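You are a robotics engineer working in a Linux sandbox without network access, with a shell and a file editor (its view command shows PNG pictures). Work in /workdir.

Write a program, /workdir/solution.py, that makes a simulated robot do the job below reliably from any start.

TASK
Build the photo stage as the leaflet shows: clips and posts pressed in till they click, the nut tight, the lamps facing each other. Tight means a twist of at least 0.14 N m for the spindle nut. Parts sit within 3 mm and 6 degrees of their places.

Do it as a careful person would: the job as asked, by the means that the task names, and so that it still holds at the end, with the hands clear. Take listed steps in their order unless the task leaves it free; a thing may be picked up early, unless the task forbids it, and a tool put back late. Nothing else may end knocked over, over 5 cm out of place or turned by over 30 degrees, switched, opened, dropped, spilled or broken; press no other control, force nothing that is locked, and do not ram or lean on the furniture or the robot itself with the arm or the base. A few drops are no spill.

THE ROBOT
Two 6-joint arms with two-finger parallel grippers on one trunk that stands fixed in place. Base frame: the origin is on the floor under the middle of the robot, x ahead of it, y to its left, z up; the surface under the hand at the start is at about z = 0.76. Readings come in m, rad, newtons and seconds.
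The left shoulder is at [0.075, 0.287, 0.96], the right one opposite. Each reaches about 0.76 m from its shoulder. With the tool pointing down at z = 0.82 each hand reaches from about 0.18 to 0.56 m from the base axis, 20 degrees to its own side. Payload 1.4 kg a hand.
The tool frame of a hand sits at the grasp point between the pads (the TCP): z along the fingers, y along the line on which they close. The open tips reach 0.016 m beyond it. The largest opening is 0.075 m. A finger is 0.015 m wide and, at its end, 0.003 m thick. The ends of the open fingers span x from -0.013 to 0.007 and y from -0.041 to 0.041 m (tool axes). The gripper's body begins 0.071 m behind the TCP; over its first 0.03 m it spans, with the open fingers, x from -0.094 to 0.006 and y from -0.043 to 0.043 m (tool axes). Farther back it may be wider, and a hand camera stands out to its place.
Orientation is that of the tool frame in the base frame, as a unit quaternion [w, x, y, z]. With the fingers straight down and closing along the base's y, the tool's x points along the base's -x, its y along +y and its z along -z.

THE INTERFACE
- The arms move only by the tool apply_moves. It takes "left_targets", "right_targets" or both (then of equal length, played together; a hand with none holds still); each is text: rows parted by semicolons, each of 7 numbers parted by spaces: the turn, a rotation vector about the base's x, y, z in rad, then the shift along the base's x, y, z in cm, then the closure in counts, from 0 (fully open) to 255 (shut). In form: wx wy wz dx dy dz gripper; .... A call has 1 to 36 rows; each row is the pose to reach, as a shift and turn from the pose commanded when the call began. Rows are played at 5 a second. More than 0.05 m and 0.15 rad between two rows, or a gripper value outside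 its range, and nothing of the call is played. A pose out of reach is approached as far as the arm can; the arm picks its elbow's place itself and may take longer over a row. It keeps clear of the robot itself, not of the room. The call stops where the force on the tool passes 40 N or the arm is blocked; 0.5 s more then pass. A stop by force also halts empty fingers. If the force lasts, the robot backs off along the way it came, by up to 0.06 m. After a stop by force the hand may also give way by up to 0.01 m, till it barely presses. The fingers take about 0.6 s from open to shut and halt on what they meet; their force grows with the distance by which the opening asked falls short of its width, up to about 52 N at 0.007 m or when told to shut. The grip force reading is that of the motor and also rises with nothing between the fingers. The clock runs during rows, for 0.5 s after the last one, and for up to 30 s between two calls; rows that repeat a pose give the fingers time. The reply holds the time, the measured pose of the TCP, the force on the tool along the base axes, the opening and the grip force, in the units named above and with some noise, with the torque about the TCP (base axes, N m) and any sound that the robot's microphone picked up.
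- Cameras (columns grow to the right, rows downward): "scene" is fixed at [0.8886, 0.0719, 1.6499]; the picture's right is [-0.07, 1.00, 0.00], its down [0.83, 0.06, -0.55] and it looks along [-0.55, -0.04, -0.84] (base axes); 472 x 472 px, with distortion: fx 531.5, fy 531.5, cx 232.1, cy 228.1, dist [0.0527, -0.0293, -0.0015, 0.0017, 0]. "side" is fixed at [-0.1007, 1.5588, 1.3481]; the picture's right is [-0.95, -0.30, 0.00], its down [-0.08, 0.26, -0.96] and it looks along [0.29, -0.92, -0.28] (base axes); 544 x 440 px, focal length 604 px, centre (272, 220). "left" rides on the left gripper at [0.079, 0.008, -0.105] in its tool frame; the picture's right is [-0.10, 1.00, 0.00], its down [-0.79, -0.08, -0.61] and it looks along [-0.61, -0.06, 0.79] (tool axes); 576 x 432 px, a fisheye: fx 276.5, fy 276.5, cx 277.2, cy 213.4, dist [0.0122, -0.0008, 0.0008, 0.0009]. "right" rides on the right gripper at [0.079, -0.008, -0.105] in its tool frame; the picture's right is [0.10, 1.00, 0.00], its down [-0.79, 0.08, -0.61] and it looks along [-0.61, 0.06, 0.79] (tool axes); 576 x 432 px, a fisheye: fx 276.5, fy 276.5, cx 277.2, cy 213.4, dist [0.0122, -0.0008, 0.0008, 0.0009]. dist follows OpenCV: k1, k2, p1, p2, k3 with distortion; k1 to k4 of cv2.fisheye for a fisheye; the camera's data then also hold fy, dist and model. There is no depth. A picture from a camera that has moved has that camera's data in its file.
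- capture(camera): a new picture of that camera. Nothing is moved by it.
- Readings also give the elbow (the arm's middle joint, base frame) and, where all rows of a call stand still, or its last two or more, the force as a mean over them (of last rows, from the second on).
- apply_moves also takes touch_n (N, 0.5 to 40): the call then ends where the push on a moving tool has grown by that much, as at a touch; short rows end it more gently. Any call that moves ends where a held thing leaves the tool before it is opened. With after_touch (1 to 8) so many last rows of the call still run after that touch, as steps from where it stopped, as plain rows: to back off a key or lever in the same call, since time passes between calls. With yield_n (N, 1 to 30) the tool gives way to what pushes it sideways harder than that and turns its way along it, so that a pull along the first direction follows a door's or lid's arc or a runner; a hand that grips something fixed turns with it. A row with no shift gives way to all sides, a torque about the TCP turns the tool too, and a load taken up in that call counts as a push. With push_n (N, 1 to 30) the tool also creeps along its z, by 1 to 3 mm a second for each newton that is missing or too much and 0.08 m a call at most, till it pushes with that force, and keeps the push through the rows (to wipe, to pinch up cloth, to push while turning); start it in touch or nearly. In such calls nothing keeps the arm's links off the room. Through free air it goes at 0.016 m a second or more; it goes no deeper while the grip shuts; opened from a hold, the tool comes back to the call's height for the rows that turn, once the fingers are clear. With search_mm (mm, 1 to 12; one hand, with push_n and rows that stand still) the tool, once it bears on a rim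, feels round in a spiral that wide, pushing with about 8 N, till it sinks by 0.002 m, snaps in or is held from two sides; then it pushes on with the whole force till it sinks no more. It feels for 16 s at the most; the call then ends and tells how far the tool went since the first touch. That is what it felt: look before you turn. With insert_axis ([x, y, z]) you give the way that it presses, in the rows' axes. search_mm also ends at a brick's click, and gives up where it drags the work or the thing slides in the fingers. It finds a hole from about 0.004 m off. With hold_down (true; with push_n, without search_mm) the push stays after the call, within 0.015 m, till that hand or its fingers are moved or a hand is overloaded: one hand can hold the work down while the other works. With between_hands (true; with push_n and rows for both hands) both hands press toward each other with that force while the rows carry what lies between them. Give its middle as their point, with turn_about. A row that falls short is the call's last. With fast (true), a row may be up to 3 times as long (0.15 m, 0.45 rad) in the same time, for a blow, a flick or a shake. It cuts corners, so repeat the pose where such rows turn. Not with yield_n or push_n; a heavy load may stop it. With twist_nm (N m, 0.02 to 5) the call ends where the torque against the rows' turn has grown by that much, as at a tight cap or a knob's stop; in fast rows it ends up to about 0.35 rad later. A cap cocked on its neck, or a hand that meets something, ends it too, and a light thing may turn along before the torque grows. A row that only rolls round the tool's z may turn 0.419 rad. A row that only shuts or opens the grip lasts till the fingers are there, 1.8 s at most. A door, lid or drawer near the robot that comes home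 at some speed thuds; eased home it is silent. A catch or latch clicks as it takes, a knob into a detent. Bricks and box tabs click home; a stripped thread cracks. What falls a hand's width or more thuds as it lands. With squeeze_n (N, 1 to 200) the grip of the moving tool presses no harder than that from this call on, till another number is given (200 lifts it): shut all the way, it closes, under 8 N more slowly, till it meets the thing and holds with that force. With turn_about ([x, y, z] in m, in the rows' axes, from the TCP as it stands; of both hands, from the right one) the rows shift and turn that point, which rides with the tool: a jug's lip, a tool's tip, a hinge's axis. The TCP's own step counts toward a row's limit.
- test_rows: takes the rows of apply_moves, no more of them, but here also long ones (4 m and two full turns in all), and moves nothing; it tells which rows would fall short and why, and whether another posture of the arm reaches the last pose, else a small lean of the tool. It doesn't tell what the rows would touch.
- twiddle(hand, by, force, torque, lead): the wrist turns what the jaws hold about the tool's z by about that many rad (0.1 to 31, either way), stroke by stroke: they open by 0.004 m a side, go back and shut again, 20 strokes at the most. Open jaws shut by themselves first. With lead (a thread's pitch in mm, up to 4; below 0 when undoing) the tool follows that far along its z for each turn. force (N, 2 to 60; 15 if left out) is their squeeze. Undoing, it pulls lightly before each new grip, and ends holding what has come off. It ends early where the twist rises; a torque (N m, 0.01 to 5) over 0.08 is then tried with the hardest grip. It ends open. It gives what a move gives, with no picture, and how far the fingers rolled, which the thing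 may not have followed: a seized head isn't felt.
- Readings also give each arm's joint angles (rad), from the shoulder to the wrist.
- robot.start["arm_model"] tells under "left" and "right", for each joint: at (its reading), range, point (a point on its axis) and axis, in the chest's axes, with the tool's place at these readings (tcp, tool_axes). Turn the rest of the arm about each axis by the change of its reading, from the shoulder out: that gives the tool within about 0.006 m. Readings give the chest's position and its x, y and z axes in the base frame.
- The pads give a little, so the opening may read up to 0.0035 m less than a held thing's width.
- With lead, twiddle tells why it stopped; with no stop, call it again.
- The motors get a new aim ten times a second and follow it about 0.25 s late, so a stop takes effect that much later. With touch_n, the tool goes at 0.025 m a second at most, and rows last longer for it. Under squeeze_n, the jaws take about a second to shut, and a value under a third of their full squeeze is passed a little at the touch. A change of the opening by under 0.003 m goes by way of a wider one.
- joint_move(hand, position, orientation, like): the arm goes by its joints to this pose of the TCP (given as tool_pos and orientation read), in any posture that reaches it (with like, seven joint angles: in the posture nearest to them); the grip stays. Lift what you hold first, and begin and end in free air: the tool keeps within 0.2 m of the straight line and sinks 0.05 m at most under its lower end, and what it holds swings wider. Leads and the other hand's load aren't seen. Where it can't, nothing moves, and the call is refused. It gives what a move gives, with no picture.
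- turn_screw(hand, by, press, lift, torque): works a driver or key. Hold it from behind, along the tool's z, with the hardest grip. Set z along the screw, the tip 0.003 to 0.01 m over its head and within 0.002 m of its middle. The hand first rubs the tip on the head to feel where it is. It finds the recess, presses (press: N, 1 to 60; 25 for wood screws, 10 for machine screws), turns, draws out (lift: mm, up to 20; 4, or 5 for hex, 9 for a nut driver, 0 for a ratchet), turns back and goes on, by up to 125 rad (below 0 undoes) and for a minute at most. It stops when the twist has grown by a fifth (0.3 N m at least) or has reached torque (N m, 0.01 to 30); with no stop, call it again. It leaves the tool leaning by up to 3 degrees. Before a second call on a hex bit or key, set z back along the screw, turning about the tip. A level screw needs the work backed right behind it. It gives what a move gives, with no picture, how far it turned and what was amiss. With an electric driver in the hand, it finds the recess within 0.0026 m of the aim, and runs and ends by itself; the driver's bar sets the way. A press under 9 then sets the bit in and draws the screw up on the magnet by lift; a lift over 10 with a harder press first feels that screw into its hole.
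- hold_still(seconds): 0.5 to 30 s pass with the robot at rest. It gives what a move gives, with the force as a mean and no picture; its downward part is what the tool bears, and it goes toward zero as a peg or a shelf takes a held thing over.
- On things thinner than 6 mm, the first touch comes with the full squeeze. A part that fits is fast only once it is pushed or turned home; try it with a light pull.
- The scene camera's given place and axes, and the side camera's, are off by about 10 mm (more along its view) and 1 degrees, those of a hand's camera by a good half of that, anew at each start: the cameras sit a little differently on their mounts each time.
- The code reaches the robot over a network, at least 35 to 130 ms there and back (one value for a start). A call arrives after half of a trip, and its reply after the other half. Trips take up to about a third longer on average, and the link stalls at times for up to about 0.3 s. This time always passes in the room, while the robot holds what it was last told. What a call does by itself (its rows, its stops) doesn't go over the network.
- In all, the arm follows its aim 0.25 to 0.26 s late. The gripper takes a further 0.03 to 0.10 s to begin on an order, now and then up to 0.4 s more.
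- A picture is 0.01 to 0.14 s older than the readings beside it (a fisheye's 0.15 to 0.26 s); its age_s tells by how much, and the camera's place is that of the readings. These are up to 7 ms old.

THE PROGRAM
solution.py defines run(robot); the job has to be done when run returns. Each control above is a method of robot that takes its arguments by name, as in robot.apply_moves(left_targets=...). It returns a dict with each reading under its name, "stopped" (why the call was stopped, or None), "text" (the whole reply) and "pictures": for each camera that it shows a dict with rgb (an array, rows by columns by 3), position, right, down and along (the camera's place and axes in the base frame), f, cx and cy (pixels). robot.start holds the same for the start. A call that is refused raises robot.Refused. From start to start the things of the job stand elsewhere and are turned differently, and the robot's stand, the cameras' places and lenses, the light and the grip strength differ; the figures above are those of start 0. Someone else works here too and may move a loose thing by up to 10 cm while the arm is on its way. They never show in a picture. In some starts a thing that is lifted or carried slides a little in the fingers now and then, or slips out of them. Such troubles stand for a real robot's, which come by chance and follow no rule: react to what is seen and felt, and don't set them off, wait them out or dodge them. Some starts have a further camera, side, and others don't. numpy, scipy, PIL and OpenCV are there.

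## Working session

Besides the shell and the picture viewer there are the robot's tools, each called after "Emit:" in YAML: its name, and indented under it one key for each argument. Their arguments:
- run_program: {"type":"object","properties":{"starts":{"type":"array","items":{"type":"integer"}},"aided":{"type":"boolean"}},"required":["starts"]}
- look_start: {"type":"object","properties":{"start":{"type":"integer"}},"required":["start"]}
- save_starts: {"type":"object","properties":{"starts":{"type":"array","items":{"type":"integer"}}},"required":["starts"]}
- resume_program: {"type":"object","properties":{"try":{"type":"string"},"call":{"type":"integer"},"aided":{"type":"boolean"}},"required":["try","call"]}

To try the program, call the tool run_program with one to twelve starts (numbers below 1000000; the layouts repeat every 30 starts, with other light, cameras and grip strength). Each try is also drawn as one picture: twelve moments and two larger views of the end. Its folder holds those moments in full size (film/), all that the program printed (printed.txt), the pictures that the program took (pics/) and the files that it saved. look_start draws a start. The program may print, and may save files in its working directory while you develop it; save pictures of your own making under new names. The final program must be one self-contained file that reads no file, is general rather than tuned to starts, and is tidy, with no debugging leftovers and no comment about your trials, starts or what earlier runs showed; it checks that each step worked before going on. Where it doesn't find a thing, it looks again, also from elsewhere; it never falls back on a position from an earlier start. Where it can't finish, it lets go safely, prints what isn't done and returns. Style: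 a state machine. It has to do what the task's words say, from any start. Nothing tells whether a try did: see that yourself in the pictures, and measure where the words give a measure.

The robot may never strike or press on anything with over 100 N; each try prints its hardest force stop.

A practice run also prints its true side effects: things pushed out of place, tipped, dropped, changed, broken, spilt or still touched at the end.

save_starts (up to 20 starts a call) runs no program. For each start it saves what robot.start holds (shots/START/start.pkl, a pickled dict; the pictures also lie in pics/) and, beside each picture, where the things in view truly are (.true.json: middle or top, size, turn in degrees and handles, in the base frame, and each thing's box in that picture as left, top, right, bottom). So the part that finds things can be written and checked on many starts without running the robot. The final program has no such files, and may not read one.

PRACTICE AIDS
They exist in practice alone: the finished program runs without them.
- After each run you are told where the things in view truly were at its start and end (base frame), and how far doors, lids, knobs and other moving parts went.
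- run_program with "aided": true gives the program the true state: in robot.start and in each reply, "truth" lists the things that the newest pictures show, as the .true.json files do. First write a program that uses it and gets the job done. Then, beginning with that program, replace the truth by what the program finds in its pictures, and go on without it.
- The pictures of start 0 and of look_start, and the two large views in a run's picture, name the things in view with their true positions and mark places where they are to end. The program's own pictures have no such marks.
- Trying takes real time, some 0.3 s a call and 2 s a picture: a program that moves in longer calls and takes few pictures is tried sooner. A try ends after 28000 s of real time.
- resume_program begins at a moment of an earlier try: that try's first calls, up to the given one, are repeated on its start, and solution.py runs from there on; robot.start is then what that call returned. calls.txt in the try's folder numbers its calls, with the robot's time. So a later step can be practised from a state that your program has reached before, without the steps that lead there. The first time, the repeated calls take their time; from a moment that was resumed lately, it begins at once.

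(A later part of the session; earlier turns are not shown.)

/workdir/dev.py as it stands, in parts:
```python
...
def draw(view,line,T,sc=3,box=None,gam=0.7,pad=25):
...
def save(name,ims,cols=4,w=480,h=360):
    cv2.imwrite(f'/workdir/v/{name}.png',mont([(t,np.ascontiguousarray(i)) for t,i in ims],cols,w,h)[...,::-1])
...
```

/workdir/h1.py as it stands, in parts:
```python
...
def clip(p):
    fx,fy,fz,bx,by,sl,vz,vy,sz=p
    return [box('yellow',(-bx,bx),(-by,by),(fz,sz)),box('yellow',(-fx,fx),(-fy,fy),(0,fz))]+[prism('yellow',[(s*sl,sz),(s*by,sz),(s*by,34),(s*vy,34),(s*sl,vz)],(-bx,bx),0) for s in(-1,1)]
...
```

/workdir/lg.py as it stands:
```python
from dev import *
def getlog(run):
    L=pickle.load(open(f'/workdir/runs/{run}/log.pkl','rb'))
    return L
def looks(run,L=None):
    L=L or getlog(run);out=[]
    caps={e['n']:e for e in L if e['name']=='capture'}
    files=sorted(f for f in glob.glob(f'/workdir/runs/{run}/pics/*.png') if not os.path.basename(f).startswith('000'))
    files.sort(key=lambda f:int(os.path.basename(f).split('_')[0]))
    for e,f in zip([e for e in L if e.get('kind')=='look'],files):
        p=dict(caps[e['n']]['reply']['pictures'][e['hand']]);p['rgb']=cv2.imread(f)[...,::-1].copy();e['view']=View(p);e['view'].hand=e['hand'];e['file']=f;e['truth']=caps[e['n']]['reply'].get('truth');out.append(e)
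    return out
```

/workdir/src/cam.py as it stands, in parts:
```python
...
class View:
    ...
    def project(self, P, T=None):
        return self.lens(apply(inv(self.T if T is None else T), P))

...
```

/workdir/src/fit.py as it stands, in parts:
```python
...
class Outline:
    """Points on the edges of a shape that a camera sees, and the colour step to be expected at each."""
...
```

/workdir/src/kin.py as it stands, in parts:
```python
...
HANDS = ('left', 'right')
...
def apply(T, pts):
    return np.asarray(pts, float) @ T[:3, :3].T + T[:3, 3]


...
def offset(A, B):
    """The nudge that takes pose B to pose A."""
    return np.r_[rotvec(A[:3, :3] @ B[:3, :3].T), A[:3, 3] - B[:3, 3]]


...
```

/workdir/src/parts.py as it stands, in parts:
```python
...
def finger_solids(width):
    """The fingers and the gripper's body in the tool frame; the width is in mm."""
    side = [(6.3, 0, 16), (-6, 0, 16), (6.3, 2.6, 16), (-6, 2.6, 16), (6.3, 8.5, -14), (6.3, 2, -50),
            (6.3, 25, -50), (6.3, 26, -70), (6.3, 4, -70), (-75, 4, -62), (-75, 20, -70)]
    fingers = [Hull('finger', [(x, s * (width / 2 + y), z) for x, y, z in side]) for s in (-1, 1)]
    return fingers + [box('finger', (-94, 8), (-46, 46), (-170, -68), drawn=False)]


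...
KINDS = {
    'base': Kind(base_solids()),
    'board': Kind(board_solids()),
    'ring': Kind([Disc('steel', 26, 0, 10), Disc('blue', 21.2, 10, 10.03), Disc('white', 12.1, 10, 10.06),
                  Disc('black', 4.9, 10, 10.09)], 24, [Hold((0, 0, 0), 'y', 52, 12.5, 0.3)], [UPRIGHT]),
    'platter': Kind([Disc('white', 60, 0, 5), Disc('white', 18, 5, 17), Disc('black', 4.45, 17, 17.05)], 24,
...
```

Emit:
run_program:
  starts: [2,7,28,14,21,19]
  aided: true

```text
start 2: the program ran to its end; ended at 415 s after 211 calls; force stops 0; side effects: none; picture: runs/009_start2/film.png
truly, at the start (base frame, m): stage base middle [0.442, 0.1, 0.795], turned -90.0 degrees; bearing ring middle [0.473, 0.334, 0.771], turned -141.0 degrees; white platter middle [0.298, 0.31, 0.774], turned 171.0 degrees; red plinth middle [0.29, -0.082, 0.782], turned 170.0 degrees; green backdrop middle [0.437, 0.393, 0.826], turned 0.0 degrees; lamp head middle [0.314, 0.168, 0.784], turned 138.0 degrees; orange filter middle [0.417, -0.161, 0.791], turned -90.0 degrees; lamp head middle [0.257, -0.192, 0.784], turned 128.0 degrees; blue filter middle [0.417, -0.097, 0.791], turned -90.0 degrees; spindle nut middle [0.325, -0.005, 0.772], turned 110.0 degrees; yellow card clip middle [0.584, -0.133, 0.777], turned -76.0 degrees; yellow card clip middle [0.494, -0.186, 0.788], turned -90.0 degrees; lamp post middle [0.494, -0.072, 0.811], turned -90.0 degrees; lamp post middle [0.494, -0.108, 0.811], turned -90.0 degrees; grey kit board middle [0.382, 0.1, 0.771], turned -90.0 degrees; cross screwdriver middle [0.554, -0.285, 0.771], turned 3.0 degrees
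truly, at the end (base frame, m): stage base middle [0.442, 0.1, 0.795], turned -90.0 degrees; bearing ring middle [0.43, 0.1, 0.793], turned -70.0 degrees; white platter middle [0.43, 0.1, 0.806], turned 162.0 degrees; red plinth middle [0.27, 0.003, 0.782], turned 168.0 degrees; green backdrop middle [0.437, 0.395, 0.826], turned 0.0 degrees; lamp head middle [0.314, 0.168, 0.784], turned 138.0 degrees; orange filter middle [0.417, -0.16, 0.791], turned -90.0 degrees; lamp head middle [0.257, -0.192, 0.784], turned 128.0 degrees; blue filter middle [0.417, -0.096, 0.791], turned -90.0 degrees; spindle nut middle [0.4, 0.114, 0.809], turned 23.0 degrees; yellow card clip middle [0.584, -0.133, 0.777], turned -76.0 degrees; yellow card clip middle [0.494, -0.186, 0.788], turned -90.0 degrees; lamp post middle [0.494, -0.072, 0.811], turned -90.0 degrees; lamp post middle [0.494, -0.108, 0.811], turned -90.0 degrees; grey kit board middle [0.382, 0.1, 0.771], turned -90.0 degrees; cross screwdriver middle [0.554, -0.285, 0.771], turned 3.0 degrees
bearing ring take left 2 seat True 0.0511
 in 92 True False 0.0001
 off [-4.   9.8  0.1 -0.9  0.2  0.1]
platter take left 2 seat True 0.0344
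 in 142 True False -0.0
 off [ 0.5  2.7  0.2 -0.8  0.8 -0.2]
spindle nut take left 2 seat True 0.025
nut on 186 -0.018836679997294214
190 STOP the grip shut on nothing []
0 -0.0012 [0.688, 0.223, 0.0, 2.417, -0.536, 1.122, -0.456]
right_elbow: [0.1221, -0.2509, 1.215]
chest position: [0.0001, -0.0001, 0.9599]
chest axes: [[1.0, 0.0, 0.0], [0.0, 1.0, 0.0], [0.0, 0.0, 1.0]]
fingers rolled: 1.047
strokes: 1
stopped: the grip shut on nothing
 off [-1.   2.3 -0.   0.1 -0.  -9.7]
not seen plinth
plinth trouble the fingers did not close on the plinth
calls 211 wall 1151

start 7: the program ran to its end; ended at 330 s after 180 calls; force stops 0; side effects: none; picture: runs/009_start7/film.png
truly, at the start (base frame, m): stage base middle [0.442, 0.0, 0.795], turned -90.0 degrees; bearing ring middle [0.57, 0.188, 0.765], turned -75.0 degrees; white platter middle [0.26, 0.246, 0.774], turned -24.0 degrees; red plinth middle [0.243, -0.331, 0.781], turned 119.0 degrees; green backdrop middle [0.437, 0.293, 0.826], turned 0.0 degrees; lamp head middle [0.3, -0.074, 0.784], turned 27.0 degrees; orange filter middle [0.417, -0.261, 0.791], turned -90.0 degrees; lamp head middle [0.323, -0.366, 0.778], turned -144.0 degrees; blue filter middle [0.417, -0.197, 0.791], turned -90.0 degrees; spindle nut middle [0.236, -0.132, 0.772], turned 124.0 degrees; yellow card clip middle [0.572, -0.271, 0.777], turned 4.0 degrees; yellow card clip middle [0.589, -0.124, 0.777], turned 162.0 degrees; lamp post middle [0.494, -0.172, 0.811], turned -90.0 degrees; lamp post middle [0.494, -0.208, 0.811], turned -90.0 degrees; grey kit board middle [0.382, 0.0, 0.771], turned -90.0 degrees; cross screwdriver middle [0.554, -0.385, 0.771], turned 3.0 degrees
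truly, at the end (base frame, m): stage base middle [0.442, -0.001, 0.795], turned -90.0 degrees; bearing ring middle [0.43, 0.0, 0.793], turned -167.0 degrees; white platter middle [0.43, 0.0, 0.806], turned -107.0 degrees; red plinth middle [0.243, -0.331, 0.781], turned 119.0 degrees; green backdrop middle [0.437, 0.295, 0.826], turned 0.0 degrees; lamp head middle [0.3, -0.074, 0.784], turned 27.0 degrees; orange filter middle [0.417, -0.261, 0.791], turned -90.0 degrees; lamp head middle [0.323, -0.366, 0.778], turned -144.0 degrees; blue filter middle [0.417, -0.197, 0.791], turned -90.0 degrees; spindle nut middle [0.43, -0.001, 0.829], turned 12.0 degrees; yellow card clip middle [0.572, -0.271, 0.777], turned 4.0 degrees; yellow card clip middle [0.589, -0.124, 0.777], turned 162.0 degrees; lamp post middle [0.494, -0.172, 0.811], turned -90.0 degrees; lamp post middle [0.494, -0.208, 0.811], turned -90.0 degrees; grey kit board middle [0.382, 0.0, 0.771], turned -90.0 degrees; pry bar cover plate middle [0.591, 0.012, 0.768], turned -92.0 degrees
truly, parts that move: calliper slide slides from 0 (shut) to 100 (open) mm: -0 at the start, -0 to -0 on the way, -0 at the end
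bearing ring take left 14 seat True 0.0512
 in 78 True False -0.0009
 off [-0.3  2.8  0.1 -0.9  0.3 -1. ]
platter take left 2 seat True 0.0352
 in 126 True False -0.0006
 off [ 4.4  4.4  0.1 -0.6  0.7 -0.4]
spindle nut take left 2 seat True 0.0245
nut on 168 0.005752559244170841
172 STOP the grip shut on nothing []
0 -0.007 [-0.677, -0.138, 0.0, 1.67, 1.141, 1.503, -0.054]
right_elbow: [0.0472, -0.2907, 1.2193]
chest position: [0.0003, 0.0001, 0.9601]
chest axes: [[1.0, 0.0, 0.0], [0.0, 1.0, 0.0], [0.0, 0.0, 1.0]]
fingers rolled: 0.524
strokes: 1
stopped: the grip shut on nothing
 off [ 3.4 -2.2 -0.1 -0.2 -0.1  9.1]
calls 180 wall 963

start 28: the program ran to its end; ended at 645 s after 391 calls; force stops 1, the hardest at 40 N; side effects: stage lamp is still touched; picture: runs/009_start28/film.png
truly, at the start (base frame, m): stage base middle [0.442, 0.15, 0.795], turned -90.0 degrees; bearing ring middle [0.5, 0.384, 0.771], turned 0.0 degrees; white platter middle [0.395, 0.365, 0.774], turned -95.0 degrees; red plinth middle [0.296, -0.114, 0.782], turned -6.0 degrees; green backdrop middle [0.437, 0.443, 0.826], turned 0.0 degrees; lamp head middle [0.354, -0.243, 0.778], turned 94.0 degrees; orange filter middle [0.417, -0.111, 0.791], turned -90.0 degrees; lamp head middle [0.262, 0.208, 0.784], turned 79.0 degrees; blue filter middle [0.417, -0.047, 0.791], turned -90.0 degrees; spindle nut middle [0.324, 0.03, 0.772], turned 175.0 degrees; yellow card clip middle [0.576, -0.064, 0.777], turned 51.0 degrees; yellow card clip middle [0.588, -0.012, 0.777], turned -17.0 degrees; lamp post middle [0.494, -0.022, 0.811], turned -90.0 degrees; lamp post middle [0.494, -0.058, 0.811], turned -90.0 degrees; grey kit board middle [0.382, 0.15,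 0.771], turned -90.0 degrees; cross screwdriver middle [0.554, -0.235, 0.771], turned 3.0 degrees
truly, at the end (base frame, m): stage base middle [0.442, 0.15, 0.795], turned -90.0 degrees; bearing ring middle [0.5, 0.384, 0.771], turned 0.0 degrees; white platter middle [0.395, 0.365, 0.774], turned -95.0 degrees; red plinth middle [0.296, -0.114, 0.782], turned -6.0 degrees; green backdrop middle [0.437, 0.442, 0.826], turned 0.0 degrees; lamp head middle [0.354, -0.243, 0.778], turned 94.0 degrees; orange filter middle [0.417, -0.111, 0.791], turned -90.0 degrees; lamp head middle [0.397, 0.054, 0.89], turned 92.0 degrees; blue filter middle [0.417, -0.047, 0.791], turned -90.0 degrees; spindle nut middle [0.324, 0.03, 0.772], turned 176.0 degrees; yellow card clip middle [0.576, -0.064, 0.777], turned 51.0 degrees; yellow card clip middle [0.588, -0.012, 0.777], turned -17.0 degrees; lamp post middle [0.397, 0.05, 0.818], turned -56.0 degrees; lamp post middle [0.494, -0.058, 0.811], turned -90.0 degrees; grey kit board middle [0.382, 0.15, 0.771], turned -90.0 degrees; tip-end screw middle [0.589, 0.101, 0.767], turned -92.0 degrees
right post take right 20 seat True 0.013
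130 STOP stopped in row 4 (right hand): the force on the tool passed its limit at 40 N (the readings are from after the stop); the commanded pose is now the measured one []
 in 122 True False -0.0067
 off [10.  15.8 -2.7 -0.1  1.4 -0.3]
right lamp take left 2 seat True 0.0455
right lamp trouble the right lamp does not enter its seat
calls 391 wall 1646

start 14: the program ran to its end; ended at 741 s after 398 calls; force stops 0; side effects: stage clip is still touched; picture: runs/009_start14/film.png
truly, at the start (base frame, m): stage base middle [0.442, 0.05, 0.795], turned -90.0 degrees; bearing ring middle [0.513, 0.271, 0.771], turned 126.0 degrees; white platter middle [0.252, 0.297, 0.774], turned 144.0 degrees; red plinth middle [0.206, 0.025, 0.78], turned 101.0 degrees; green backdrop middle [0.437, 0.343, 0.826], turned 0.0 degrees; lamp head middle [0.26, -0.074, 0.784], turned 2.0 degrees; orange filter middle [0.417, -0.211, 0.791], turned -90.0 degrees; lamp head middle [0.246, -0.226, 0.784], turned -13.0 degrees; blue filter middle [0.417, -0.147, 0.791], turned -90.0 degrees; spindle nut middle [0.289, 0.065, 0.772], turned 91.0 degrees; yellow card clip middle [0.563, -0.109, 0.777], turned -86.0 degrees; yellow card clip middle [0.586, -0.201, 0.777], turned -176.0 degrees; lamp post middle [0.494, -0.122, 0.811], turned -90.0 degrees; lamp post middle [0.494, -0.158, 0.811], turned -90.0 degrees; grey kit board middle [0.382, 0.05, 0.771], turned -90.0 degrees; cross screwdriver middle [0.554, -0.335, 0.771], turned 3.0 degrees
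truly, at the end (base frame, m): stage base middle [0.442, 0.05, 0.795], turned -90.0 degrees; bearing ring middle [0.513, 0.271, 0.771], turned 126.0 degrees; white platter middle [0.252, 0.297, 0.774], turned 144.0 degrees; red plinth middle [0.206, 0.025, 0.78], turned 101.0 degrees; green backdrop middle [0.437, 0.342, 0.826], turned 0.0 degrees; lamp head middle [0.26, -0.074, 0.784], turned 2.0 degrees; orange filter middle [0.417, -0.211, 0.791], turned -90.0 degrees; lamp head middle [0.246, -0.226, 0.784], turned -13.0 degrees; blue filter middle [0.417, -0.147, 0.791], turned -90.0 degrees; spindle nut middle [0.289, 0.065, 0.772], turned 91.0 degrees; yellow card clip middle [0.508, -0.006, 0.794], turned -90.0 degrees; yellow card clip middle [0.511, 0.107, 0.824], turned -89.0 degrees; lamp post middle [0.494, -0.122, 0.811], turned -90.0 degrees; lamp post middle [0.494, -0.158, 0.811], turned -90.0 degrees; grey kit board middle [0.382, 0.05, 0.771], turned -90.0 degrees; pry bar cover plate middle [0.591, 0.062, 0.768], turned -92.0 degrees
truly, parts that move: calliper slide slides from 0 (shut) to 100 (open) mm: -0 at the start, -0 to -0 on the way, -0 at the end
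right clip take right 20 seat True 0.0233
107 STOP stopped in row 3 (right hand): the arm was blocked; the commanded pose is now the measured one []
 in 100 True False 0.0005
 off [  4.8   0.4 -10.4   1.3  -0.1   1.1]
left clip take right 20 board True 0.0192
left clip take left 8 seat True 0.0233
left clip trouble the left clip does not enter its seat
calls 398 wall 1748

start 21: the program ran to its end; ended at 469 s after 262 calls; force stops 0; side effects: none; picture: runs/009_start21/film.png
truly, at the start (base frame, m): stage base middle [0.492, 0.15, 0.795], turned -90.0 degrees; bearing ring middle [0.564, 0.392, 0.771], turned 179.0 degrees; white platter middle [0.387, 0.355, 0.774], turned -90.0 degrees; red plinth middle [0.342, 0.159, 0.782], turned 22.0 degrees; green backdrop middle [0.487, 0.443, 0.826], turned 0.0 degrees; lamp head middle [0.384, -0.068, 0.784], turned -18.0 degrees; orange filter middle [0.467, -0.111, 0.791], turned -90.0 degrees; lamp head middle [0.303, -0.114, 0.784], turned 46.0 degrees; blue filter middle [0.467, -0.047, 0.791], turned -90.0 degrees; spindle nut middle [0.312, 0.236, 0.772], turned 141.0 degrees; yellow card clip middle [0.609, -0.132, 0.777], turned 29.0 degrees; yellow card clip middle [0.602, -0.027, 0.777], turned 23.0 degrees; lamp post middle [0.544, -0.022, 0.811], turned -90.0 degrees; lamp post middle [0.544, -0.058, 0.811], turned -90.0 degrees; grey kit board middle [0.432, 0.15, 0.771], turned -90.0 degrees; screw test block middle [0.58, -0.45, 0.77], turned -84.0 degrees
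truly, at the end (base frame, m): stage base middle [0.492, 0.15, 0.795], turned -90.0 degrees; bearing ring middle [0.564, 0.392, 0.771], turned 179.0 degrees; white platter middle [0.387, 0.355, 0.774], turned -90.0 degrees; red plinth middle [0.342, 0.159, 0.782], turned 22.0 degrees; green backdrop middle [0.487, 0.442, 0.826], turned 0.0 degrees; lamp head middle [0.447, 0.05, 0.866], turned 90.0 degrees; orange filter middle [0.467, -0.111, 0.791], turned -90.0 degrees; lamp head middle [0.303, -0.114, 0.784], turned 46.0 degrees; blue filter middle [0.468, -0.044, 0.791], turned -90.0 degrees; spindle nut middle [0.46, 0.191, 0.794], turned -45.0 degrees; yellow card clip middle [0.609, -0.132, 0.777], turned 29.0 degrees; yellow card clip middle [0.602, -0.027, 0.777], turned 23.0 degrees; lamp post middle [0.447, 0.05, 0.818], turned -124.0 degrees; lamp post middle [0.544, -0.058, 0.811], turned -90.0 degrees; grey kit board middle [0.432, 0.15, 0.771], turned -90.0 degrees; pry bar cover plate middle [0.641, 0.162, 0.768], turned -92.0 degrees
right post take right 26 seat True 0.0129
105 STOP stopped in row 5 (right hand): the arm was blocked; the commanded pose is now the measured one []
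 in 96 False False 0.0
 off [-17.2  23.2   2.5  -0.1   0.7   1.1]
right lamp take right 26 seat True 0.0452
 in 158 True False -0.0008
 off [ 4.4  1.   7.7 -0.7  0.2 -0.5]
not seen blue
blue filter trouble the fingers did not close on the blue
spindle nut take left 2 seat True 0.0249
nut on 249 0.012132204391014811
253 STOP the grip shut on nothing []
0 -0.0093 2, 0.0, 1.033, 0.504, 1.0, -0.323]
right_elbow: [0.2483, -0.2029, 1.1412]
chest position: [-0.0001, 0.0001, 0.96]
chest axes: [[1.0, 0.0, 0.0], [0.0, 1.0, 0.0], [0.0, 0.0, 1.0]]
stops so far: 1
fingers rolled: 1.047
strokes: 1
stopped: the grip shut on nothing
 off [0. 0. 0. 0. 0. 0.]
calls 262 wall 1302

start 19: the program ran to its end; ended at 652 s after 356 calls; force stops 0; side effects: stage clip is still touched; picture: runs/009_start19/film.png
truly, at the start (base frame, m): stage base middle [0.442, 0.05, 0.795], turned -90.0 degrees; bearing ring middle [0.508, 0.255, 0.771], turned 149.0 degrees; white platter middle [0.24, 0.276, 0.774], turned -164.0 degrees; red plinth middle [0.305, -0.326, 0.776], turned 85.0 degrees; green backdrop middle [0.437, 0.343, 0.826], turned 0.0 degrees; lamp head middle [0.227, -0.052, 0.784], turned -153.0 degrees; orange filter middle [0.417, -0.211, 0.791], turned -90.0 degrees; lamp head middle [0.274, -0.133, 0.784], turned 58.0 degrees; blue filter middle [0.417, -0.147, 0.791], turned -90.0 degrees; spindle nut middle [0.224, 0.1, 0.772], turned 60.0 degrees; yellow card clip middle [0.583, -0.065, 0.777], turned 133.0 degrees; yellow card clip middle [0.539, -0.126, 0.783], turned -20.0 degrees; lamp post middle [0.494, -0.122, 0.811], turned -90.0 degrees; lamp post middle [0.494, -0.158, 0.811], turned -90.0 degrees; grey kit board middle [0.382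, 0.05, 0.771], turned -90.0 degrees; cross screwdriver middle [0.554, -0.335, 0.771], turned 3.0 degrees
truly, at the end (base frame, m): stage base middle [0.442, 0.05, 0.795], turned -90.0 degrees; bearing ring middle [0.508, 0.255, 0.771], turned 149.0 degrees; white platter middle [0.24, 0.276, 0.774], turned -164.0 degrees; red plinth middle [0.305, -0.326, 0.776], turned 85.0 degrees; green backdrop middle [0.437, 0.342, 0.826], turned 0.0 degrees; lamp head middle [0.227, -0.052, 0.784], turned -153.0 degrees; orange filter middle [0.417, -0.211, 0.791], turned -90.0 degrees; lamp head middle [0.274, -0.133, 0.784], turned 58.0 degrees; blue filter middle [0.417, -0.147, 0.791], turned -90.0 degrees; spindle nut middle [0.224, 0.1, 0.772], turned 60.0 degrees; yellow card clip middle [0.508, -0.006, 0.794], turned 90.0 degrees; yellow card clip middle [0.493, 0.085, 0.815], turned -95.0 degrees; lamp post middle [0.494, -0.122, 0.811], turned -91.0 degrees; lamp post middle [0.494, -0.159, 0.811], turned -99.0 degrees; grey kit board middle [0.382, 0.05, 0.771], turned -90.0 degrees; notch screw middle [0.593, 0.086, 0.767], turned -92.0 degrees
truly, parts that move: calliper slide slides from 0 (shut) to 100 (open) mm: -0 at the start, -0 to -0 on the way, -0 at the end
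right clip take left 44 seat True 0.0194
97 STOP stopped in row 7 (left hand): the arm was blocked; the commanded pose is now the measured one []
98 STOP stopped in row 7 (left hand): the arm was blocked; the commanded pose is now the measured one []
 in 91 True False -0.0003
 off [ 6.9  6.1  7.7  0.9 -1.5  0.2]
left clip take right 38 seat True 0.0226
left clip trouble the left clip does not enter its seat
calls 356 wall 1530
```

View /workdir/runs/009_start2/film.png

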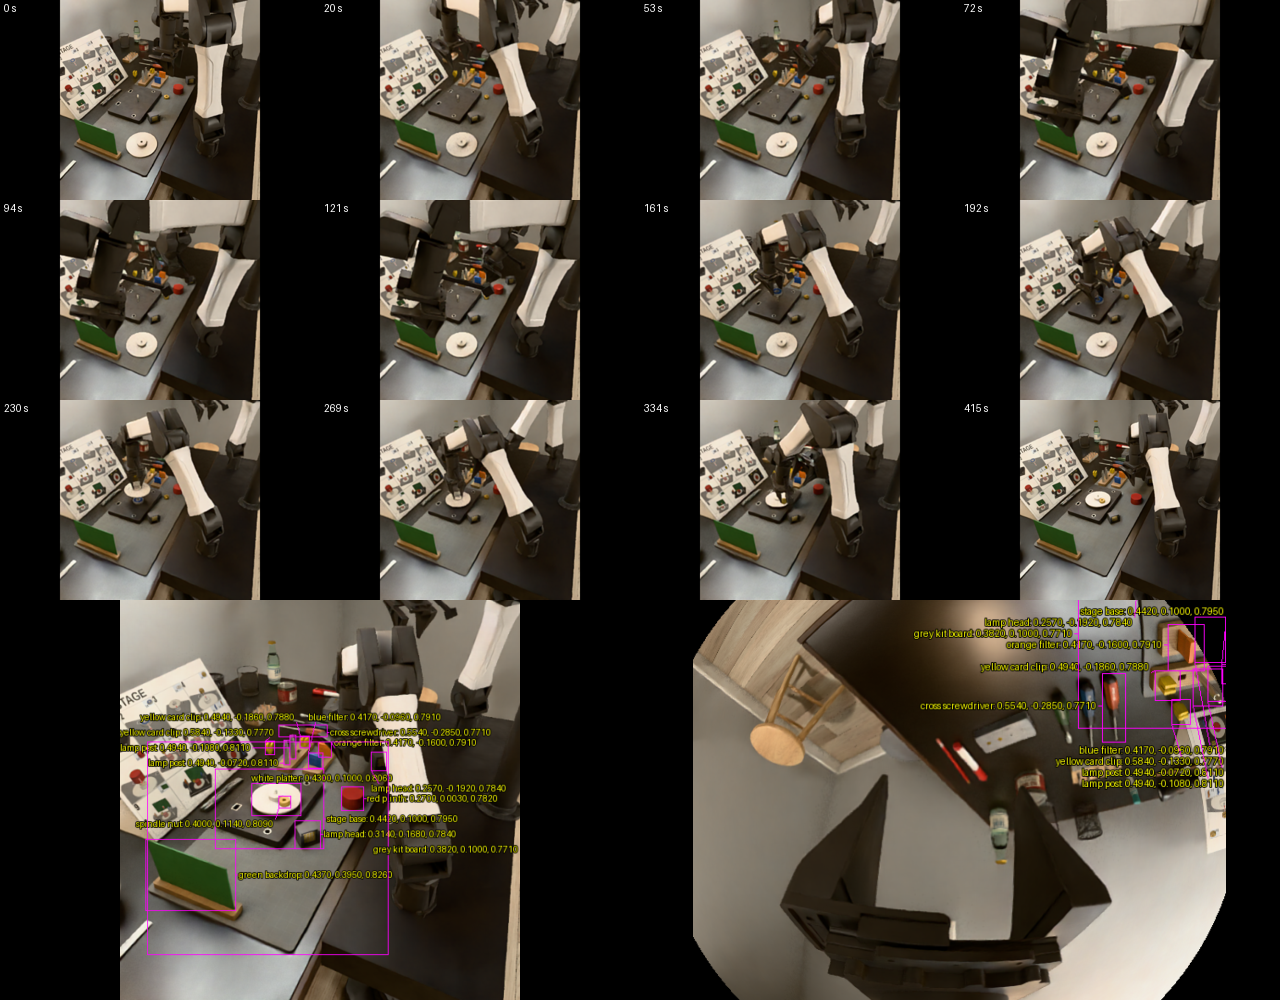

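```bash
cd /workdir; cat > sl.py <<'E'
"""show log: python sl.py run n0 n1"""
from lg import *
def show(run,n0=0,n1=9999,sends=True):
    L=getlog(run)
    for e in L:
        if not n0<=e['n']<=n1: continue
        k=e.get('kind')
        if k=='do':
            a=[np.round(v,4) if isinstance(v,float) else v for v in e['args'] if not isinstance(v,np.ndarray) and v is not None]
            off='' if e['off'] is None else 'off rot%s mm%s'%(np.round(np.degrees(e['off'][:3]),1),np.round(e['off'][3:]*1000,1))
            if e['what']!='observe': print(e['n'],'  ',e['what'],*a,'->',e['result'] if not isinstance(e['result'],float) else round(e['result'],4),off)
        elif k=='match':
            d=offset(e['T'],e['before']); print(e['n'],'    match',e['hand'][0],e['thing'],'q%.2f'%e['quality'],e['count'],np.round(np.degrees(d[:3]),1),np.round(d[3:]*1000,1),'d%.0f'%(1000*np.linalg.norm(e['T'][:3,3]-e['cam'][:3,3])))
        elif k=='send' and sends:
            print(e['n'],'      send',e['hand'][0],e['rows'],'dq',np.round((e['q']-e['q0'])*1000).astype(int),'lag',np.round((e['aim']-e['q'])*1000).astype(int),'f',e['f'],'w',e['width'])
        elif 'reply' in e:
            r=e['reply']; t=[l for l in r['text'].split('\n') if not any(l.startswith(p) for p in('left_','right_','time','chest','truth','stops so far')) and l.strip()]
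            if e['name']!='capture' and t: print(e['n'],'  TEXT',e['name'],[x[:160] for x in t])
            if e['name']=='capture': print(e['n'],'  capture',e['kw']['camera'])
if __name__=='__main__':
    show(sys.argv[1],*map(int,sys.argv[2:]))
E
python sl.py 009_start2 146 192
```

```text
146   TEXT apply_moves ["left joints allow a turn about the tool's z of: [1.745, -2.269]"]
146       send l 2 dq [1 0 0 0 0 2] lag [ 5 -4 -5  9 11  8] f [0.3, -1.2, -1.2] w 0.0344
147   TEXT apply_moves ["left joints allow a turn about the tool's z of: [1.745, -2.269]"]
147       send l 2 dq [0 0 0 0 0 0] lag [ 4 -4 -5  9 11  8] f [-0.6, -0.3, -0.3] w 0.0505
148   TEXT apply_moves ["left joints allow a turn about the tool's z of: [1.745, -2.269]"]
148       send l 8 dq [   1  -41 -113  152    0   -2] lag [  4 -40 -14  11  11  10] f [-0.5, -0.1, -1.6] w 0.0505
148    glide left 0.009 -> True off rot[  -0.    0. -150.] mm[0. 0. 0.]
148    let_go platter base -> None off rot[  -0.    0. -150.] mm[0. 0. 0.]
149   TEXT apply_moves ["left joints allow a turn about the tool's z of: [1.745, -2.269]"]
149       send l 1 dq [ 0  0 -1  1  0  2] lag [  4 -39 -13  10  11   8] f [0.5, -0.5, -1.0] w 0.0505
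150   capture left
150     match l platter q0.99 299 [ 0.2  0.  -0. ] [-0.3  0.3  0.4] d182
151   TEXT apply_moves ["right joints allow a turn about the tool's z of: [2.618, -1.571]"]
151       send r 1 dq [ 3  3  6 -2  1  0] lag [  1  13   7 -20  13  14] f [-0.1, 0.0, 1.4] w 0.075
152   TEXT apply_moves ["right joints allow a turn about the tool's z of: [2.618, -1.571]"]
152       send r 1 dq [0 0 0 0 0 0] lag [  1  13   7 -20  13  14] f [0.0, -0.1, 0.8] w 0.075
153   capture right
153     match r platter q0.95 281 [-0.2  0.2  0. ] [-0.   2.3 -1. ] d248
154   TEXT apply_moves ["right joints allow a turn about the tool's z of: [2.269, -2.094]"]
154       send r 28 dq [-1341  -360  -723  1721  -420  -352] lag [ -9 -19 -24  21 -15 -19] f [0.2, -0.7, -1.3] w 0.075
154    travel right False -> None 
155   TEXT apply_moves ["left joints allow a turn about the tool's z of: [2.793, -1.396]"]
155       send l 9 dq [-281  -84  304 -229   27  861] lag [ -7 -39  19 -21  16  15] f [3.2, -1.9, 0.2] w 0.0748
155    travel left 0.075 True -> None 
156   TEXT apply_moves ["left joints allow a turn about the tool's z of: [2.793, -1.396]"]
156       send l 1 dq [ 0  0  0 -1  0  3] lag [ -7 -39  19 -20  16  12] f [2.6, -2.0, -0.3] w 0.0748
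157   TEXT apply_moves ["left joints allow a turn about the tool's z of: [2.793, -1.396]"]
157       send l 1 dq [0 0 0 0 0 0] lag [ -7 -38  19 -20  16  12] f [2.4, -2.4, -0.5] w 0.0748
158   capture left
158     match l nut q1.00 76 [-0.1 -0.   0. ] [-0.1 -1.3 -0.3] d176
159   TEXT apply_moves ["left joints allow a turn about the tool's z of: [2.793, -1.396]"]
159       send l 2 dq [ 0 -6  8 -6  3  2] lag [ -6 -33  11 -14  13   9] f [0.6, -1.2, -1.0] w 0.0399
160   TEXT apply_moves ["left joints allow a turn about the tool's z of: [2.793, -1.396]"]
160       send l 7 dq [  -6   63   56 -118   -6   -4] lag [ -9  31   8 -15 -13 -12] f [-0.5, -0.2, 1.8] w 0.0399
160    glide left 0.008 -> True 
161   TEXT apply_moves ["left joints allow a turn about the tool's z of: [2.793, -1.396]"]
161       send l 4 dq [ -1  14   0 -11  -2  -7] lag [ -8  34  15 -27 -14  -8] f [1.4, 0.3, 6.2] w 0.0401
161    glide left 0.006 -> True 
162   TEXT apply_moves ["left joints allow a turn about the tool's z of: [2.793, -1.396]"]
162       send l 4 dq [-1  0  0 -1  6  2] lag [ -8  41  18 -36  11  18] f [0.8, 0.8, 7.5] w 0.0401
162    glide left 0.006 -> True 
163   TEXT apply_moves ["left joints allow a turn about the tool's z of: [2.793, -1.396]"]
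163       send l 6 dq [ 1  0  0 -4 -4  4] lag [ -8  41  17 -33  14  15] f [-0.1, 1.2, 7.9] w 0.025
163    close_on nut left -> True 
164   TEXT apply_moves ["left joints allow a turn about the tool's z of: [2.793, -1.396]"]
164       send l 8 dq [  6 -73 -61 133   3  -2] lag [  3 -37 -25  19  11 -13] f [-0.4, 0.0, -2.3] w 0.025
164    glide left 0.009 -> True 
165   TEXT apply_moves ["left joints allow a turn about the tool's z of: [1.745, -2.443]"]
165       send l 9 dq [ 281   43 -247  158  -28 -894] lag [  5  20 -15  11 -13 -11] f [-2.8, 1.6, -1.0] w 0.025
165    travel left True -> None off rot[-1.1 -2.4 -0.2] mm[ 8.2 -2.8 35.5]
166   TEXT apply_moves ["left joints allow a turn about the tool's z of: [1.745, -2.443]"]
166       send l 2 dq [ 0 -1  1  0  3 -1] lag [ 5 -3 -5  9  8 11] f [-0.7, -0.4, -0.6] w 0.025
167   TEXT apply_moves ["left joints allow a turn about the tool's z of: [1.745, -2.443]"]
167       send l 1 dq [0 0 0 0 0 0] lag [ 5 -3 -5  9  8 11] f [-1.1, -0.2, -0.4] w 0.025
168   capture left
168     match l nut q0.46 44 [-2.1 -2.2 -0. ] [ 3.  -3.7  5.1] d138
168     match l nut q0.51 47 [0.4 3.7 0.1] [ 2.8 -4.1  3.8] d139
168     match l base q0.93 390 [-0.   0.1 -0.1] [-0.3  1.   0.2] d192
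168     match l platter q0.97 277 [ 0.1 -0.1  0. ] [-0.2 -0.  -0.6] d181
169   TEXT apply_moves ["left joints allow a turn about the tool's z of: [1.745, -2.443]"]
169       send l 3 dq [ -5   6  46 -35  -7   8] lag [ -3  25  13 -19 -12  14] f [0.3, 0.4, 0.2] w 0.025
169    travel left -> None off rot[-0.8 -1.5  0. ] mm[ 3.  -1.5 22.4]
170   TEXT apply_moves ["right joints allow a turn about the tool's z of: [2.618, -1.571]"]
170       send r 28 dq [ 1337   353   713 -1716   413   347] lag [  5  21  16 -25  20  19] f [-0.5, 0.0, 1.9] w 0.075
170    travel right 0.075 -> None off rot[-0.8 -1.5  0. ] mm[ 3.  -1.5 22.4]
170    watch right nut -> True off rot[-0.8 -1.5  0. ] mm[ 3.  -1.5 22.4]
171   TEXT apply_moves ["left joints allow a turn about the tool's z of: [1.745, -2.443]"]
171       send l 2 dq [3 0 2 0 4 2] lag [ 2 -4 -6  8  8  8] f [-0.1, -0.9, -0.2] w 0.025
171    line_up left 0.001 False -> 0.0009 off rot[-0.8 -1.3  0.2] mm[ 2.4 -1.2 21.3]
172   TEXT apply_moves ["left joints allow a turn about the tool's z of: [1.745, -2.443]"]
172       send l 1 dq [0 0 0 0 0 0] lag [ 2 -4 -6  8  7  8] f [1.3, 0.9, -0.3] w 0.025
173   capture left
173     match l nut q0.60 57 [13.5 13.9  0.1] [ 11.3 -13.3 -18.8] d165
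173     match l base q0.91 380 [-0.   0.1  0. ] [ 0.1 -0.1  0.4] d183
173     match l platter q0.96 311 [0.1 0.  0. ] [ 0.  -0.2 -0.2] d171
174   TEXT apply_moves ["right joints allow a turn about the tool's z of: [2.618, -1.571]"]
174       send r 1 dq [1 0 1 0 0 0] lag [  4  21  14 -25  20  19] f [1.3, -0.1, 1.2] w 0.075
175   capture right
175     match r nut q0.19 14 [ 0.3  0.  -0.1] [ 0.7 -0.1  0.9] d235
175     match r base q0.74 302 [-0.   0.2  0.2] [-0.8  0.   0.1] d252
175     match r platter q0.94 248 [-0.3  0.  -0. ] [0.6 1.5 0.2] d247
176   TEXT apply_moves ["left joints allow a turn about the tool's z of: [1.745, -2.443]"]
176       send l 2 dq [ 1  1 -1  1  1  2] lag [ 3 -5 -3  7 10  8] f [-1.5, 0.3, -0.8] w 0.025
177   TEXT apply_moves ["left joints allow a turn about the tool's z of: [1.745, -2.443]"]
178   TEXT apply_moves ["left joints allow a turn about the tool's z of: [1.745, -2.443]"]
178       send l 49 dq [   5 -456    3   -1   -3    0] lag [ -1 -33  -6   8  13   8] f [1.2, -0.2, -0.6] w 0.025
179   TEXT apply_moves ["left joints allow a turn about the tool's z of: [1.745, -2.443]"]
179       send l 7 dq [  51   -4  791 -605  -91  -47] lag [ 6  1  7  3 15 12] f [1.2, -1.5, -0.4] w 0.025
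180   TEXT apply_moves ["left joints allow a turn about the tool's z of: [1.745, -2.443]"]
180       send l 1 dq [0 0 0 0 2 1] lag [ 5 -3 -5  7  9  8] f [1.5, 0.6, -0.3] w 0.025
181   TEXT apply_moves ["left joints allow a turn about the tool's z of: [1.745, -2.443]"]
181       send l 7 dq [   1    1 -164   53    0   30] lag [ 4 -4 10 17 11 14] f [1.5, -0.4, -1.0] w 0.025
182   TEXT apply_moves ["left joints allow a turn about the tool's z of: [1.745, -2.443]"]
182       send l 1 dq [ 0  0 -1  2  0  0] lag [ 5 -3 -4  6 11  9] f [-1.0, -0.3, -1.1] w 0.025
182    line_up left 0.0004 False -> 0.0004 off rot[-1.8 -4.1  1.4] mm[ 6.8 -3.1 42.4]
183   TEXT apply_moves ["left joints allow a turn about the tool's z of: [1.745, -2.443]"]
183       send l 16 dq [ 0 89  0  2  2  0] lag [ 5 25 -4  4  9  9] f [-1.7, 0.1, -0.3] w 0.025
183    dip left 0.0378 -> True off rot[0.6 0.3 1.4] mm[-2.7  2.   6.5]
184   TEXT apply_moves ["left joints allow a turn about the tool's z of: [1.745, -2.443]"]
184       send l 12 dq [ -1  20  11 -13   5  -9] lag [ 1 20 14 -6 -3  9] f [-0.6, 0.1, -0.4] w 0.025
184    push left 2 0.003 1.5 12 -> True off rot[1.5 0.9 1.2] mm[-4.2  5.7 -3.6]
185   TEXT apply_moves ["left joints allow a turn about the tool's z of: [1.745, -2.443]"]
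185       send l 8 dq [ 0 28 15  1  2  0] lag [ 0 21 15 -5  3  0] f [-0.6, 0.1, 0.6] w 0.025
185    push left 4 0.002 1 8 -> True off rot[2.7 3.1 1.3] mm[-13.3  10.9 -18.6]
186   TEXT apply_moves ["left joints allow a turn about the tool's z of: [1.745, -2.443]"]
186       send l 2 dq [ 1 -1  0  0  1  2] lag [ 4 -3 -5  8 10  8] f [-0.4, -0.9, -2.1] w 0.025
187   TEXT apply_moves ["right joints allow a turn about the tool's z of: [2.618, -1.571]"]
187       send r 1 dq [ 4  4  6 -1  2  2] lag [  0  17   8 -23  18  17] f [0.3, 0.0, 0.4] w 0.075
188   TEXT apply_moves ["right joints allow a turn about the tool's z of: [2.618, -1.571]"]
188       send r 1 dq [0 0 0 0 0 0] lag [  0  17   8 -23  18  17] f [0.0, -1.4, 1.0] w 0.075
189   capture right
190   TEXT twiddle ['fingers rolled: 1.047', 'strokes: 1', 'stopped: the grip shut on nothing']
191   TEXT apply_moves ["right joints allow a turn about the tool's z of: [2.618, -1.571]"]
191       send r 1 dq [ 1  3  4 -4  2  2] lag [ -1  13   4 -20  16  15] f [-0.3, -0.4, 0.4] w 0.075
192   TEXT apply_moves ["right joints allow a turn about the tool's z of: [2.618, -1.571]"]
192       send r 1 dq [0 0 0 0 0 0] lag [ -1  13   4 -20  16  15] f [-0.1, 0.5, 1.1] w 0.075
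```

```bash
cd /workdir; sed -i "s/l.startswith(p) for p in('left_'/l.startswith(p) for p in('left joints','right joints','left_'/" sl.py; cat > ov.py <<'E'
"""overlay: python ov.py run thing n0 n1 [scale]"""
from lg import *
def crops(run,name,n0=0,n1=9999,size=110,both=True,L=None):
    L=L or getlog(run); V={e['n']:e for e in looks(run,L)}; ims=[]; last={}
    for e in L:
        if e.get('kind')=='match' and e['thing']==name and n0<=e['n']<=n1 and e['view'] in V: last[(e['view'],e['idx'])]=e
    for (n,idx),e in last.items():
        lk=V[n]; v=lk['view']; K=KINDS[name]
        others=[(finger_solids(round(lk['arms'][h]['width']*1000)),lk['tools'][h]) for h in HANDS]+[(KINDS[t[0]].solids,t[4]) for i,t in enumerate(lk['things']) if t[1] and i!=idx]
        c=v.project(apply(e['before'],K.middle),e['cam']); s=int(max(size*.5,2.6*K.size*v.f[0]/np.linalg.norm(e['before'][:3,3]-e['cam'][:3,3]))) if size else 0
        box=np.r_[np.clip(c-s/2,0,[v.w-s,v.h-s]).astype(int),s,s]; sc=max(2,360//s+1)
        lo=box[:2]; raw=cv2.resize((((v.rgb[lo[1]:lo[1]+s,lo[0]:lo[0]+s]/255.)**.7)*255).astype(np.uint8),None,fx=sc,fy=sc,interpolation=cv2.INTER_CUBIC)
        if both: ims.append((f"{n} {lk['hand'][0]}",raw))
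        line=Outline(v,e['cam'],K.solids,e['T'],others)
        ims.append((f"{n} q{e['quality']:.2f}",draw(v,line,e['T'],sc,box) if len(line.P) else raw))
    return ims
if __name__=='__main__':
    ims=[]
    for a in sys.argv[1:]:
        p=a.split(','); ims+=crops(p[0],p[1],*map(int,p[2:]))
    save('ov',ims[:24],6 if len(ims)>12 else 4,*((260,260) if len(ims)>12 else (340,340)))
E
python ov.py 009_start2,nut 009_start7,nut 009_start21,nut
```

```text
(no output)
```

View /workdir/v/ov.png

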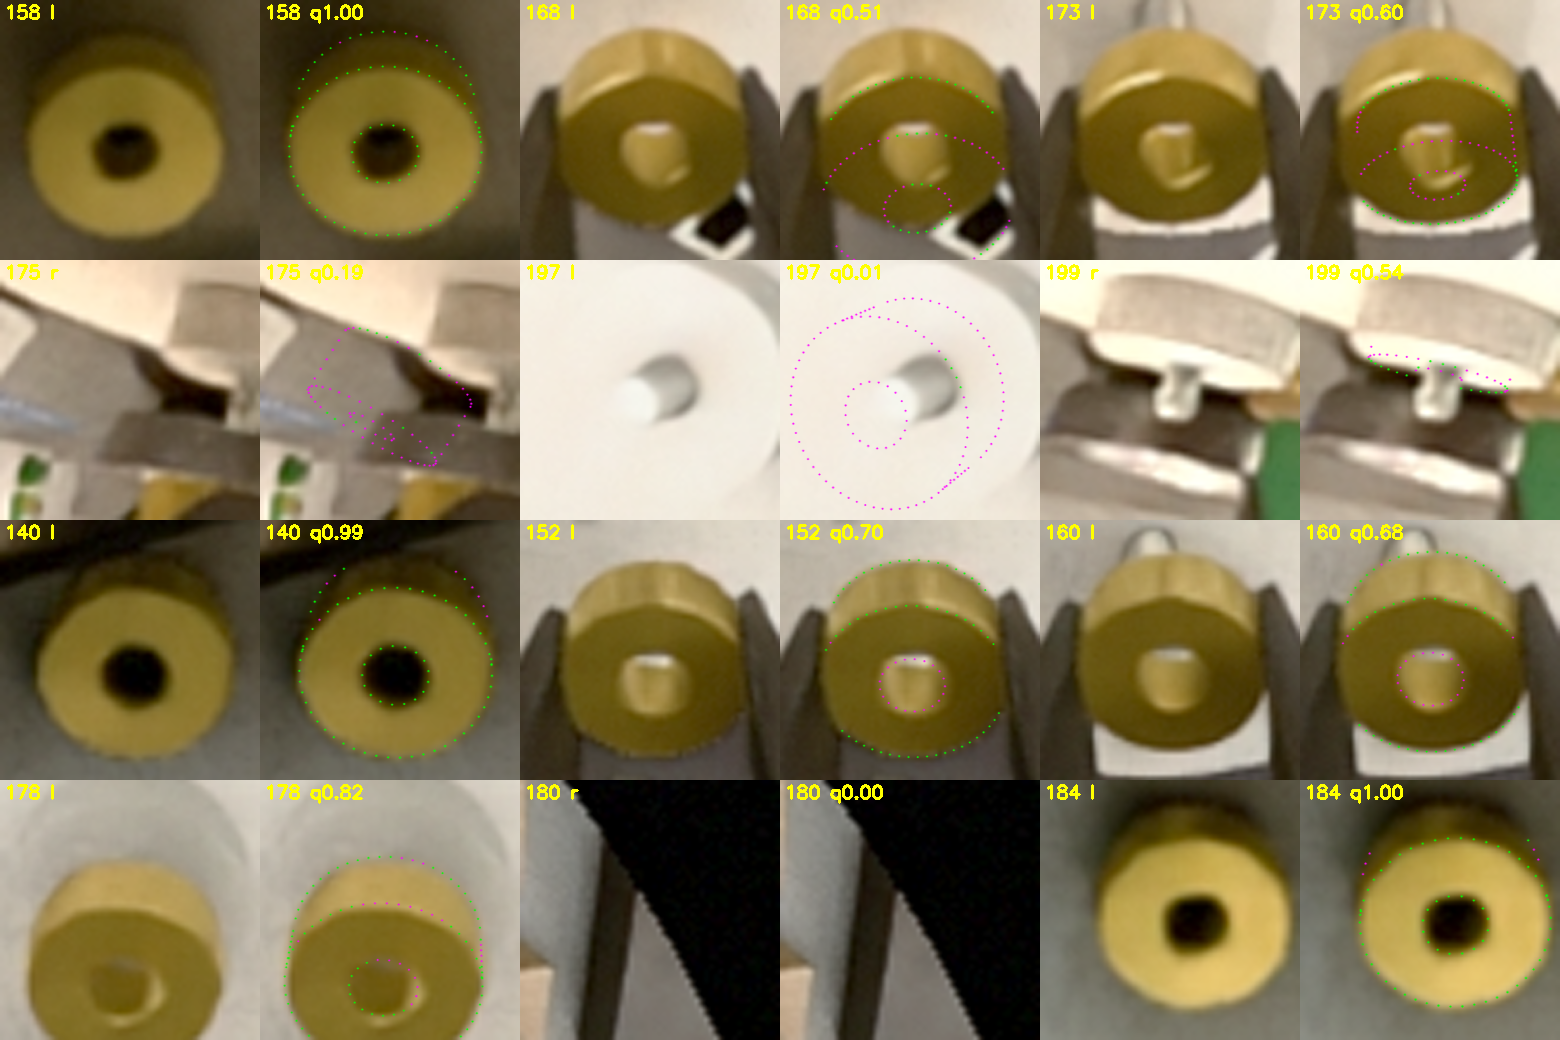

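```bash
cd /workdir; python ov.py 009_start28,lamp; cp v/ov.png v/ov1.png; python ov.py 009_start14,clip; python sl.py 009_start28 60 200 | grep -v "send" | cut -c1-170
```

```text
61    glide right 0.008 -> True 
62    close_on post right -> True 
63    glide right 0.009 -> True 
64    travel right True -> None off rot[ 2.  -1.7  0.5] mm[ 4.1  7.6 41.3]
67   capture right
67     match r post q0.74 86 [ 4.7 -0.2 -0. ] [-0.3 10.6 -1.5] d186
67     match r base q0.78 327 [ 0.1  0.3 -0.1] [ 0.6 -0.5  0.1] d265
68    travel right -> None off rot[ 1.1 -0.8  0.3] mm[ 0.9  2.  25.3]
69    travel left 0.075 -> None off rot[ 1.1 -0.8  0.3] mm[ 0.9  2.  25.3]
69    watch left post -> True off rot[ 1.1 -0.8  0.3] mm[ 0.9  2.  25.3]
72    line_up right 0.001 False -> 0.0005 off rot[ 1.  -1.4  0. ] mm[ 3.3  2.5 26.1]
74   capture right
74     match r post q0.54 74 [-4.9  0.1 -0.3] [ 0.3 -9.6  0.9] d178
74     match r base q0.87 367 [ 0.2 -0.  -0. ] [-0.2 -0.1  0.5] d266
77   capture left
77     match l post q0.71 35 [ 1.1 -0.2 -0.1] [ 1.  -0.9  3.8] d274
77     match l base q0.78 338 [ 0.1  0.1 -0.2] [ 1.  -1.4 -1.2] d252
96    line_up right 0.0004 False -> 0.0008 off rot[-0.5 -1.2  2.5] mm[ 3.2  4.4 30.2]
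97    dip right 0.0222 -> True off rot[-2.   0.3  2.7] mm[-1.8  1.  13. ]
98    push right 2 0.003 1.5 12 -> True off rot[-1.8  0.3  2.7] mm[-1.9  2.1 13.5]
99    push right 4 0.003 3 12 -> True off rot[-1.9  0.3  1.7] mm[-1.5  1.7 13.7]
101    dip right -0.012 -> True off rot[-1.1 -0.4  1.5] mm[ 0.5  3.  24.2]
120    line_up right 0.0004 False -> 0.0009 off rot[-1.4 -1.1  2.6] mm[ 1.8  2.8 24.7]
121    dip right 0.0167 -> True off rot[-2.5 -0.2  2.8] mm[-0.8 -0.4 12.8]
122    push right 2 0.003 1.5 12 -> True off rot[-2.7 -0.2  2.7] mm[ 0.3 -1.2  3.3]
123   TEXT apply_moves ['heard: snap']
123    push right 2 0.0053 0.0 6 -> True off rot[-2.7 -0.3  2.7] mm[ 0.9 -1.3  1. ]
124    push right 0.003 0.0 -> True off rot[-2.8 -0.2  2.7] mm[ 0.4 -1.6  0.7]
124    slide_home post base post -> True off rot[-2.8 -0.2  2.7] mm[ 0.4 -1.6  0.7]
125    push right 8 0.001 1.0 7 -> True off rot[-2.8 -0.4  2.7] mm[ 1.  -1.1  1.8]
126    push right 12 0.001 1.0 7 -> True off rot[-2.7 -0.5  2.7] mm[ 1.4 -1.   2.6]
127    push right 16 0.001 1.0 7 -> True off rot[-2.7 -0.6  2.6] mm[ 2.7 -1.8  3.4]
128    push right 20 0.001 1.0 7 -> True off rot[-2.9 -0.4  2.8] mm[ 0.1 -1.8  2.3]
129    push right 24 0.001 1.0 7 -> True off rot[-3.  -0.3  2.7] mm[ 0.3 -2.   0.6]
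130   TEXT apply_moves ['stopped in row 4 (right hand): the force on the tool passed its limit at 40 N (the readings are from after the stop); the commanded pose is now t
130    push right 28 0.001 1.0 7 -> False off rot[-3.  -0.2  2.7] mm[-0.  -2.7 -7.3]
130    press_home post -> False off rot[-3.  -0.2  2.7] mm[-0.  -2.7 -7.3]
135    glide right 0.009 -> True off rot[ 0.  0. 60.] mm[ 0. -0.  0.]
135    let_go post base -> None off rot[ 0.  0. 60.] mm[ 0. -0.  0.]
138   capture left
138     match l post q0.75 45 [0.1 0.5 0. ] [ 1.2  0.2 -0.8] d279
140   capture right
140     match r post q0.77 107 [ 0.8  0.7 -0.3] [-1.4  0.7  0.7] d211
141    travel right False -> None 
142    travel left 0.075 True -> None 
145   capture left
145     match l lamp q0.78 268 [-0.   0.1 -0. ] [-0.4 -0.1 -1.8] d200
147    glide left 0.008 -> True 
148    glide left 0.008 -> True 
149    glide left 0.008 -> True 
150    glide left 0.008 -> True 
151    close_on lamp left -> True 
152    glide left 0.009 -> True 
153    travel left True -> None off rot[-1.3 -2.6  1.3] mm[ 4.4 -1.9 35.2]
157   capture left
157     match l lamp q0.81 320 [ 0.1 -0.1  0.1] [ 0.3  0.2 -1.6] d163
157     match l base q0.84 228 [-0.3 -0.2  0.2] [ 0.5 -0.6 -1.5] d235
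157     match l post q0.98 20 [-1.1 -0.3  0. ] [-0.6 -0.8  0.6] d259
158    travel left -> None off rot[-0.3 -1.3  1. ] mm[-0.2  2.4 20.3]
159    travel right 0.075 -> None off rot[-0.3 -1.3  1. ] mm[-0.2  2.4 20.3]
159    watch right lamp -> True off rot[-0.3 -1.3  1. ] mm[-0.2  2.4 20.3]
178    line_up left 0.001 True -> 0.0022 off rot[-0.8 -1.9  1.2] mm[ 1.6  1.2 18. ]
180   capture left
180     match l lamp q0.85 336 [-0.1  0.7 -0.3] [-0.3  0.1  0. ] d163
180     match l base q0.89 256 [ 0.2  0.3 -0.1] [ 0.3  0.9 -1.3] d220
180     match l post q0.83 19 [ 0.   0.2 -0. ] [-0.3 -0.3  0.4] d245
183   capture right
183     match r lamp q0.88 54 [0.  0.2 0.3] [1.  2.1 0.9] d299
183     match r base q0.73 273 [ 0.   0.1 -0. ] [-0.6 -0.8 -1.1] d420
183     match r post q0.62 46 [-0.5 -0.6 -0.1] [-0.7  0.5  0.1] d330
```

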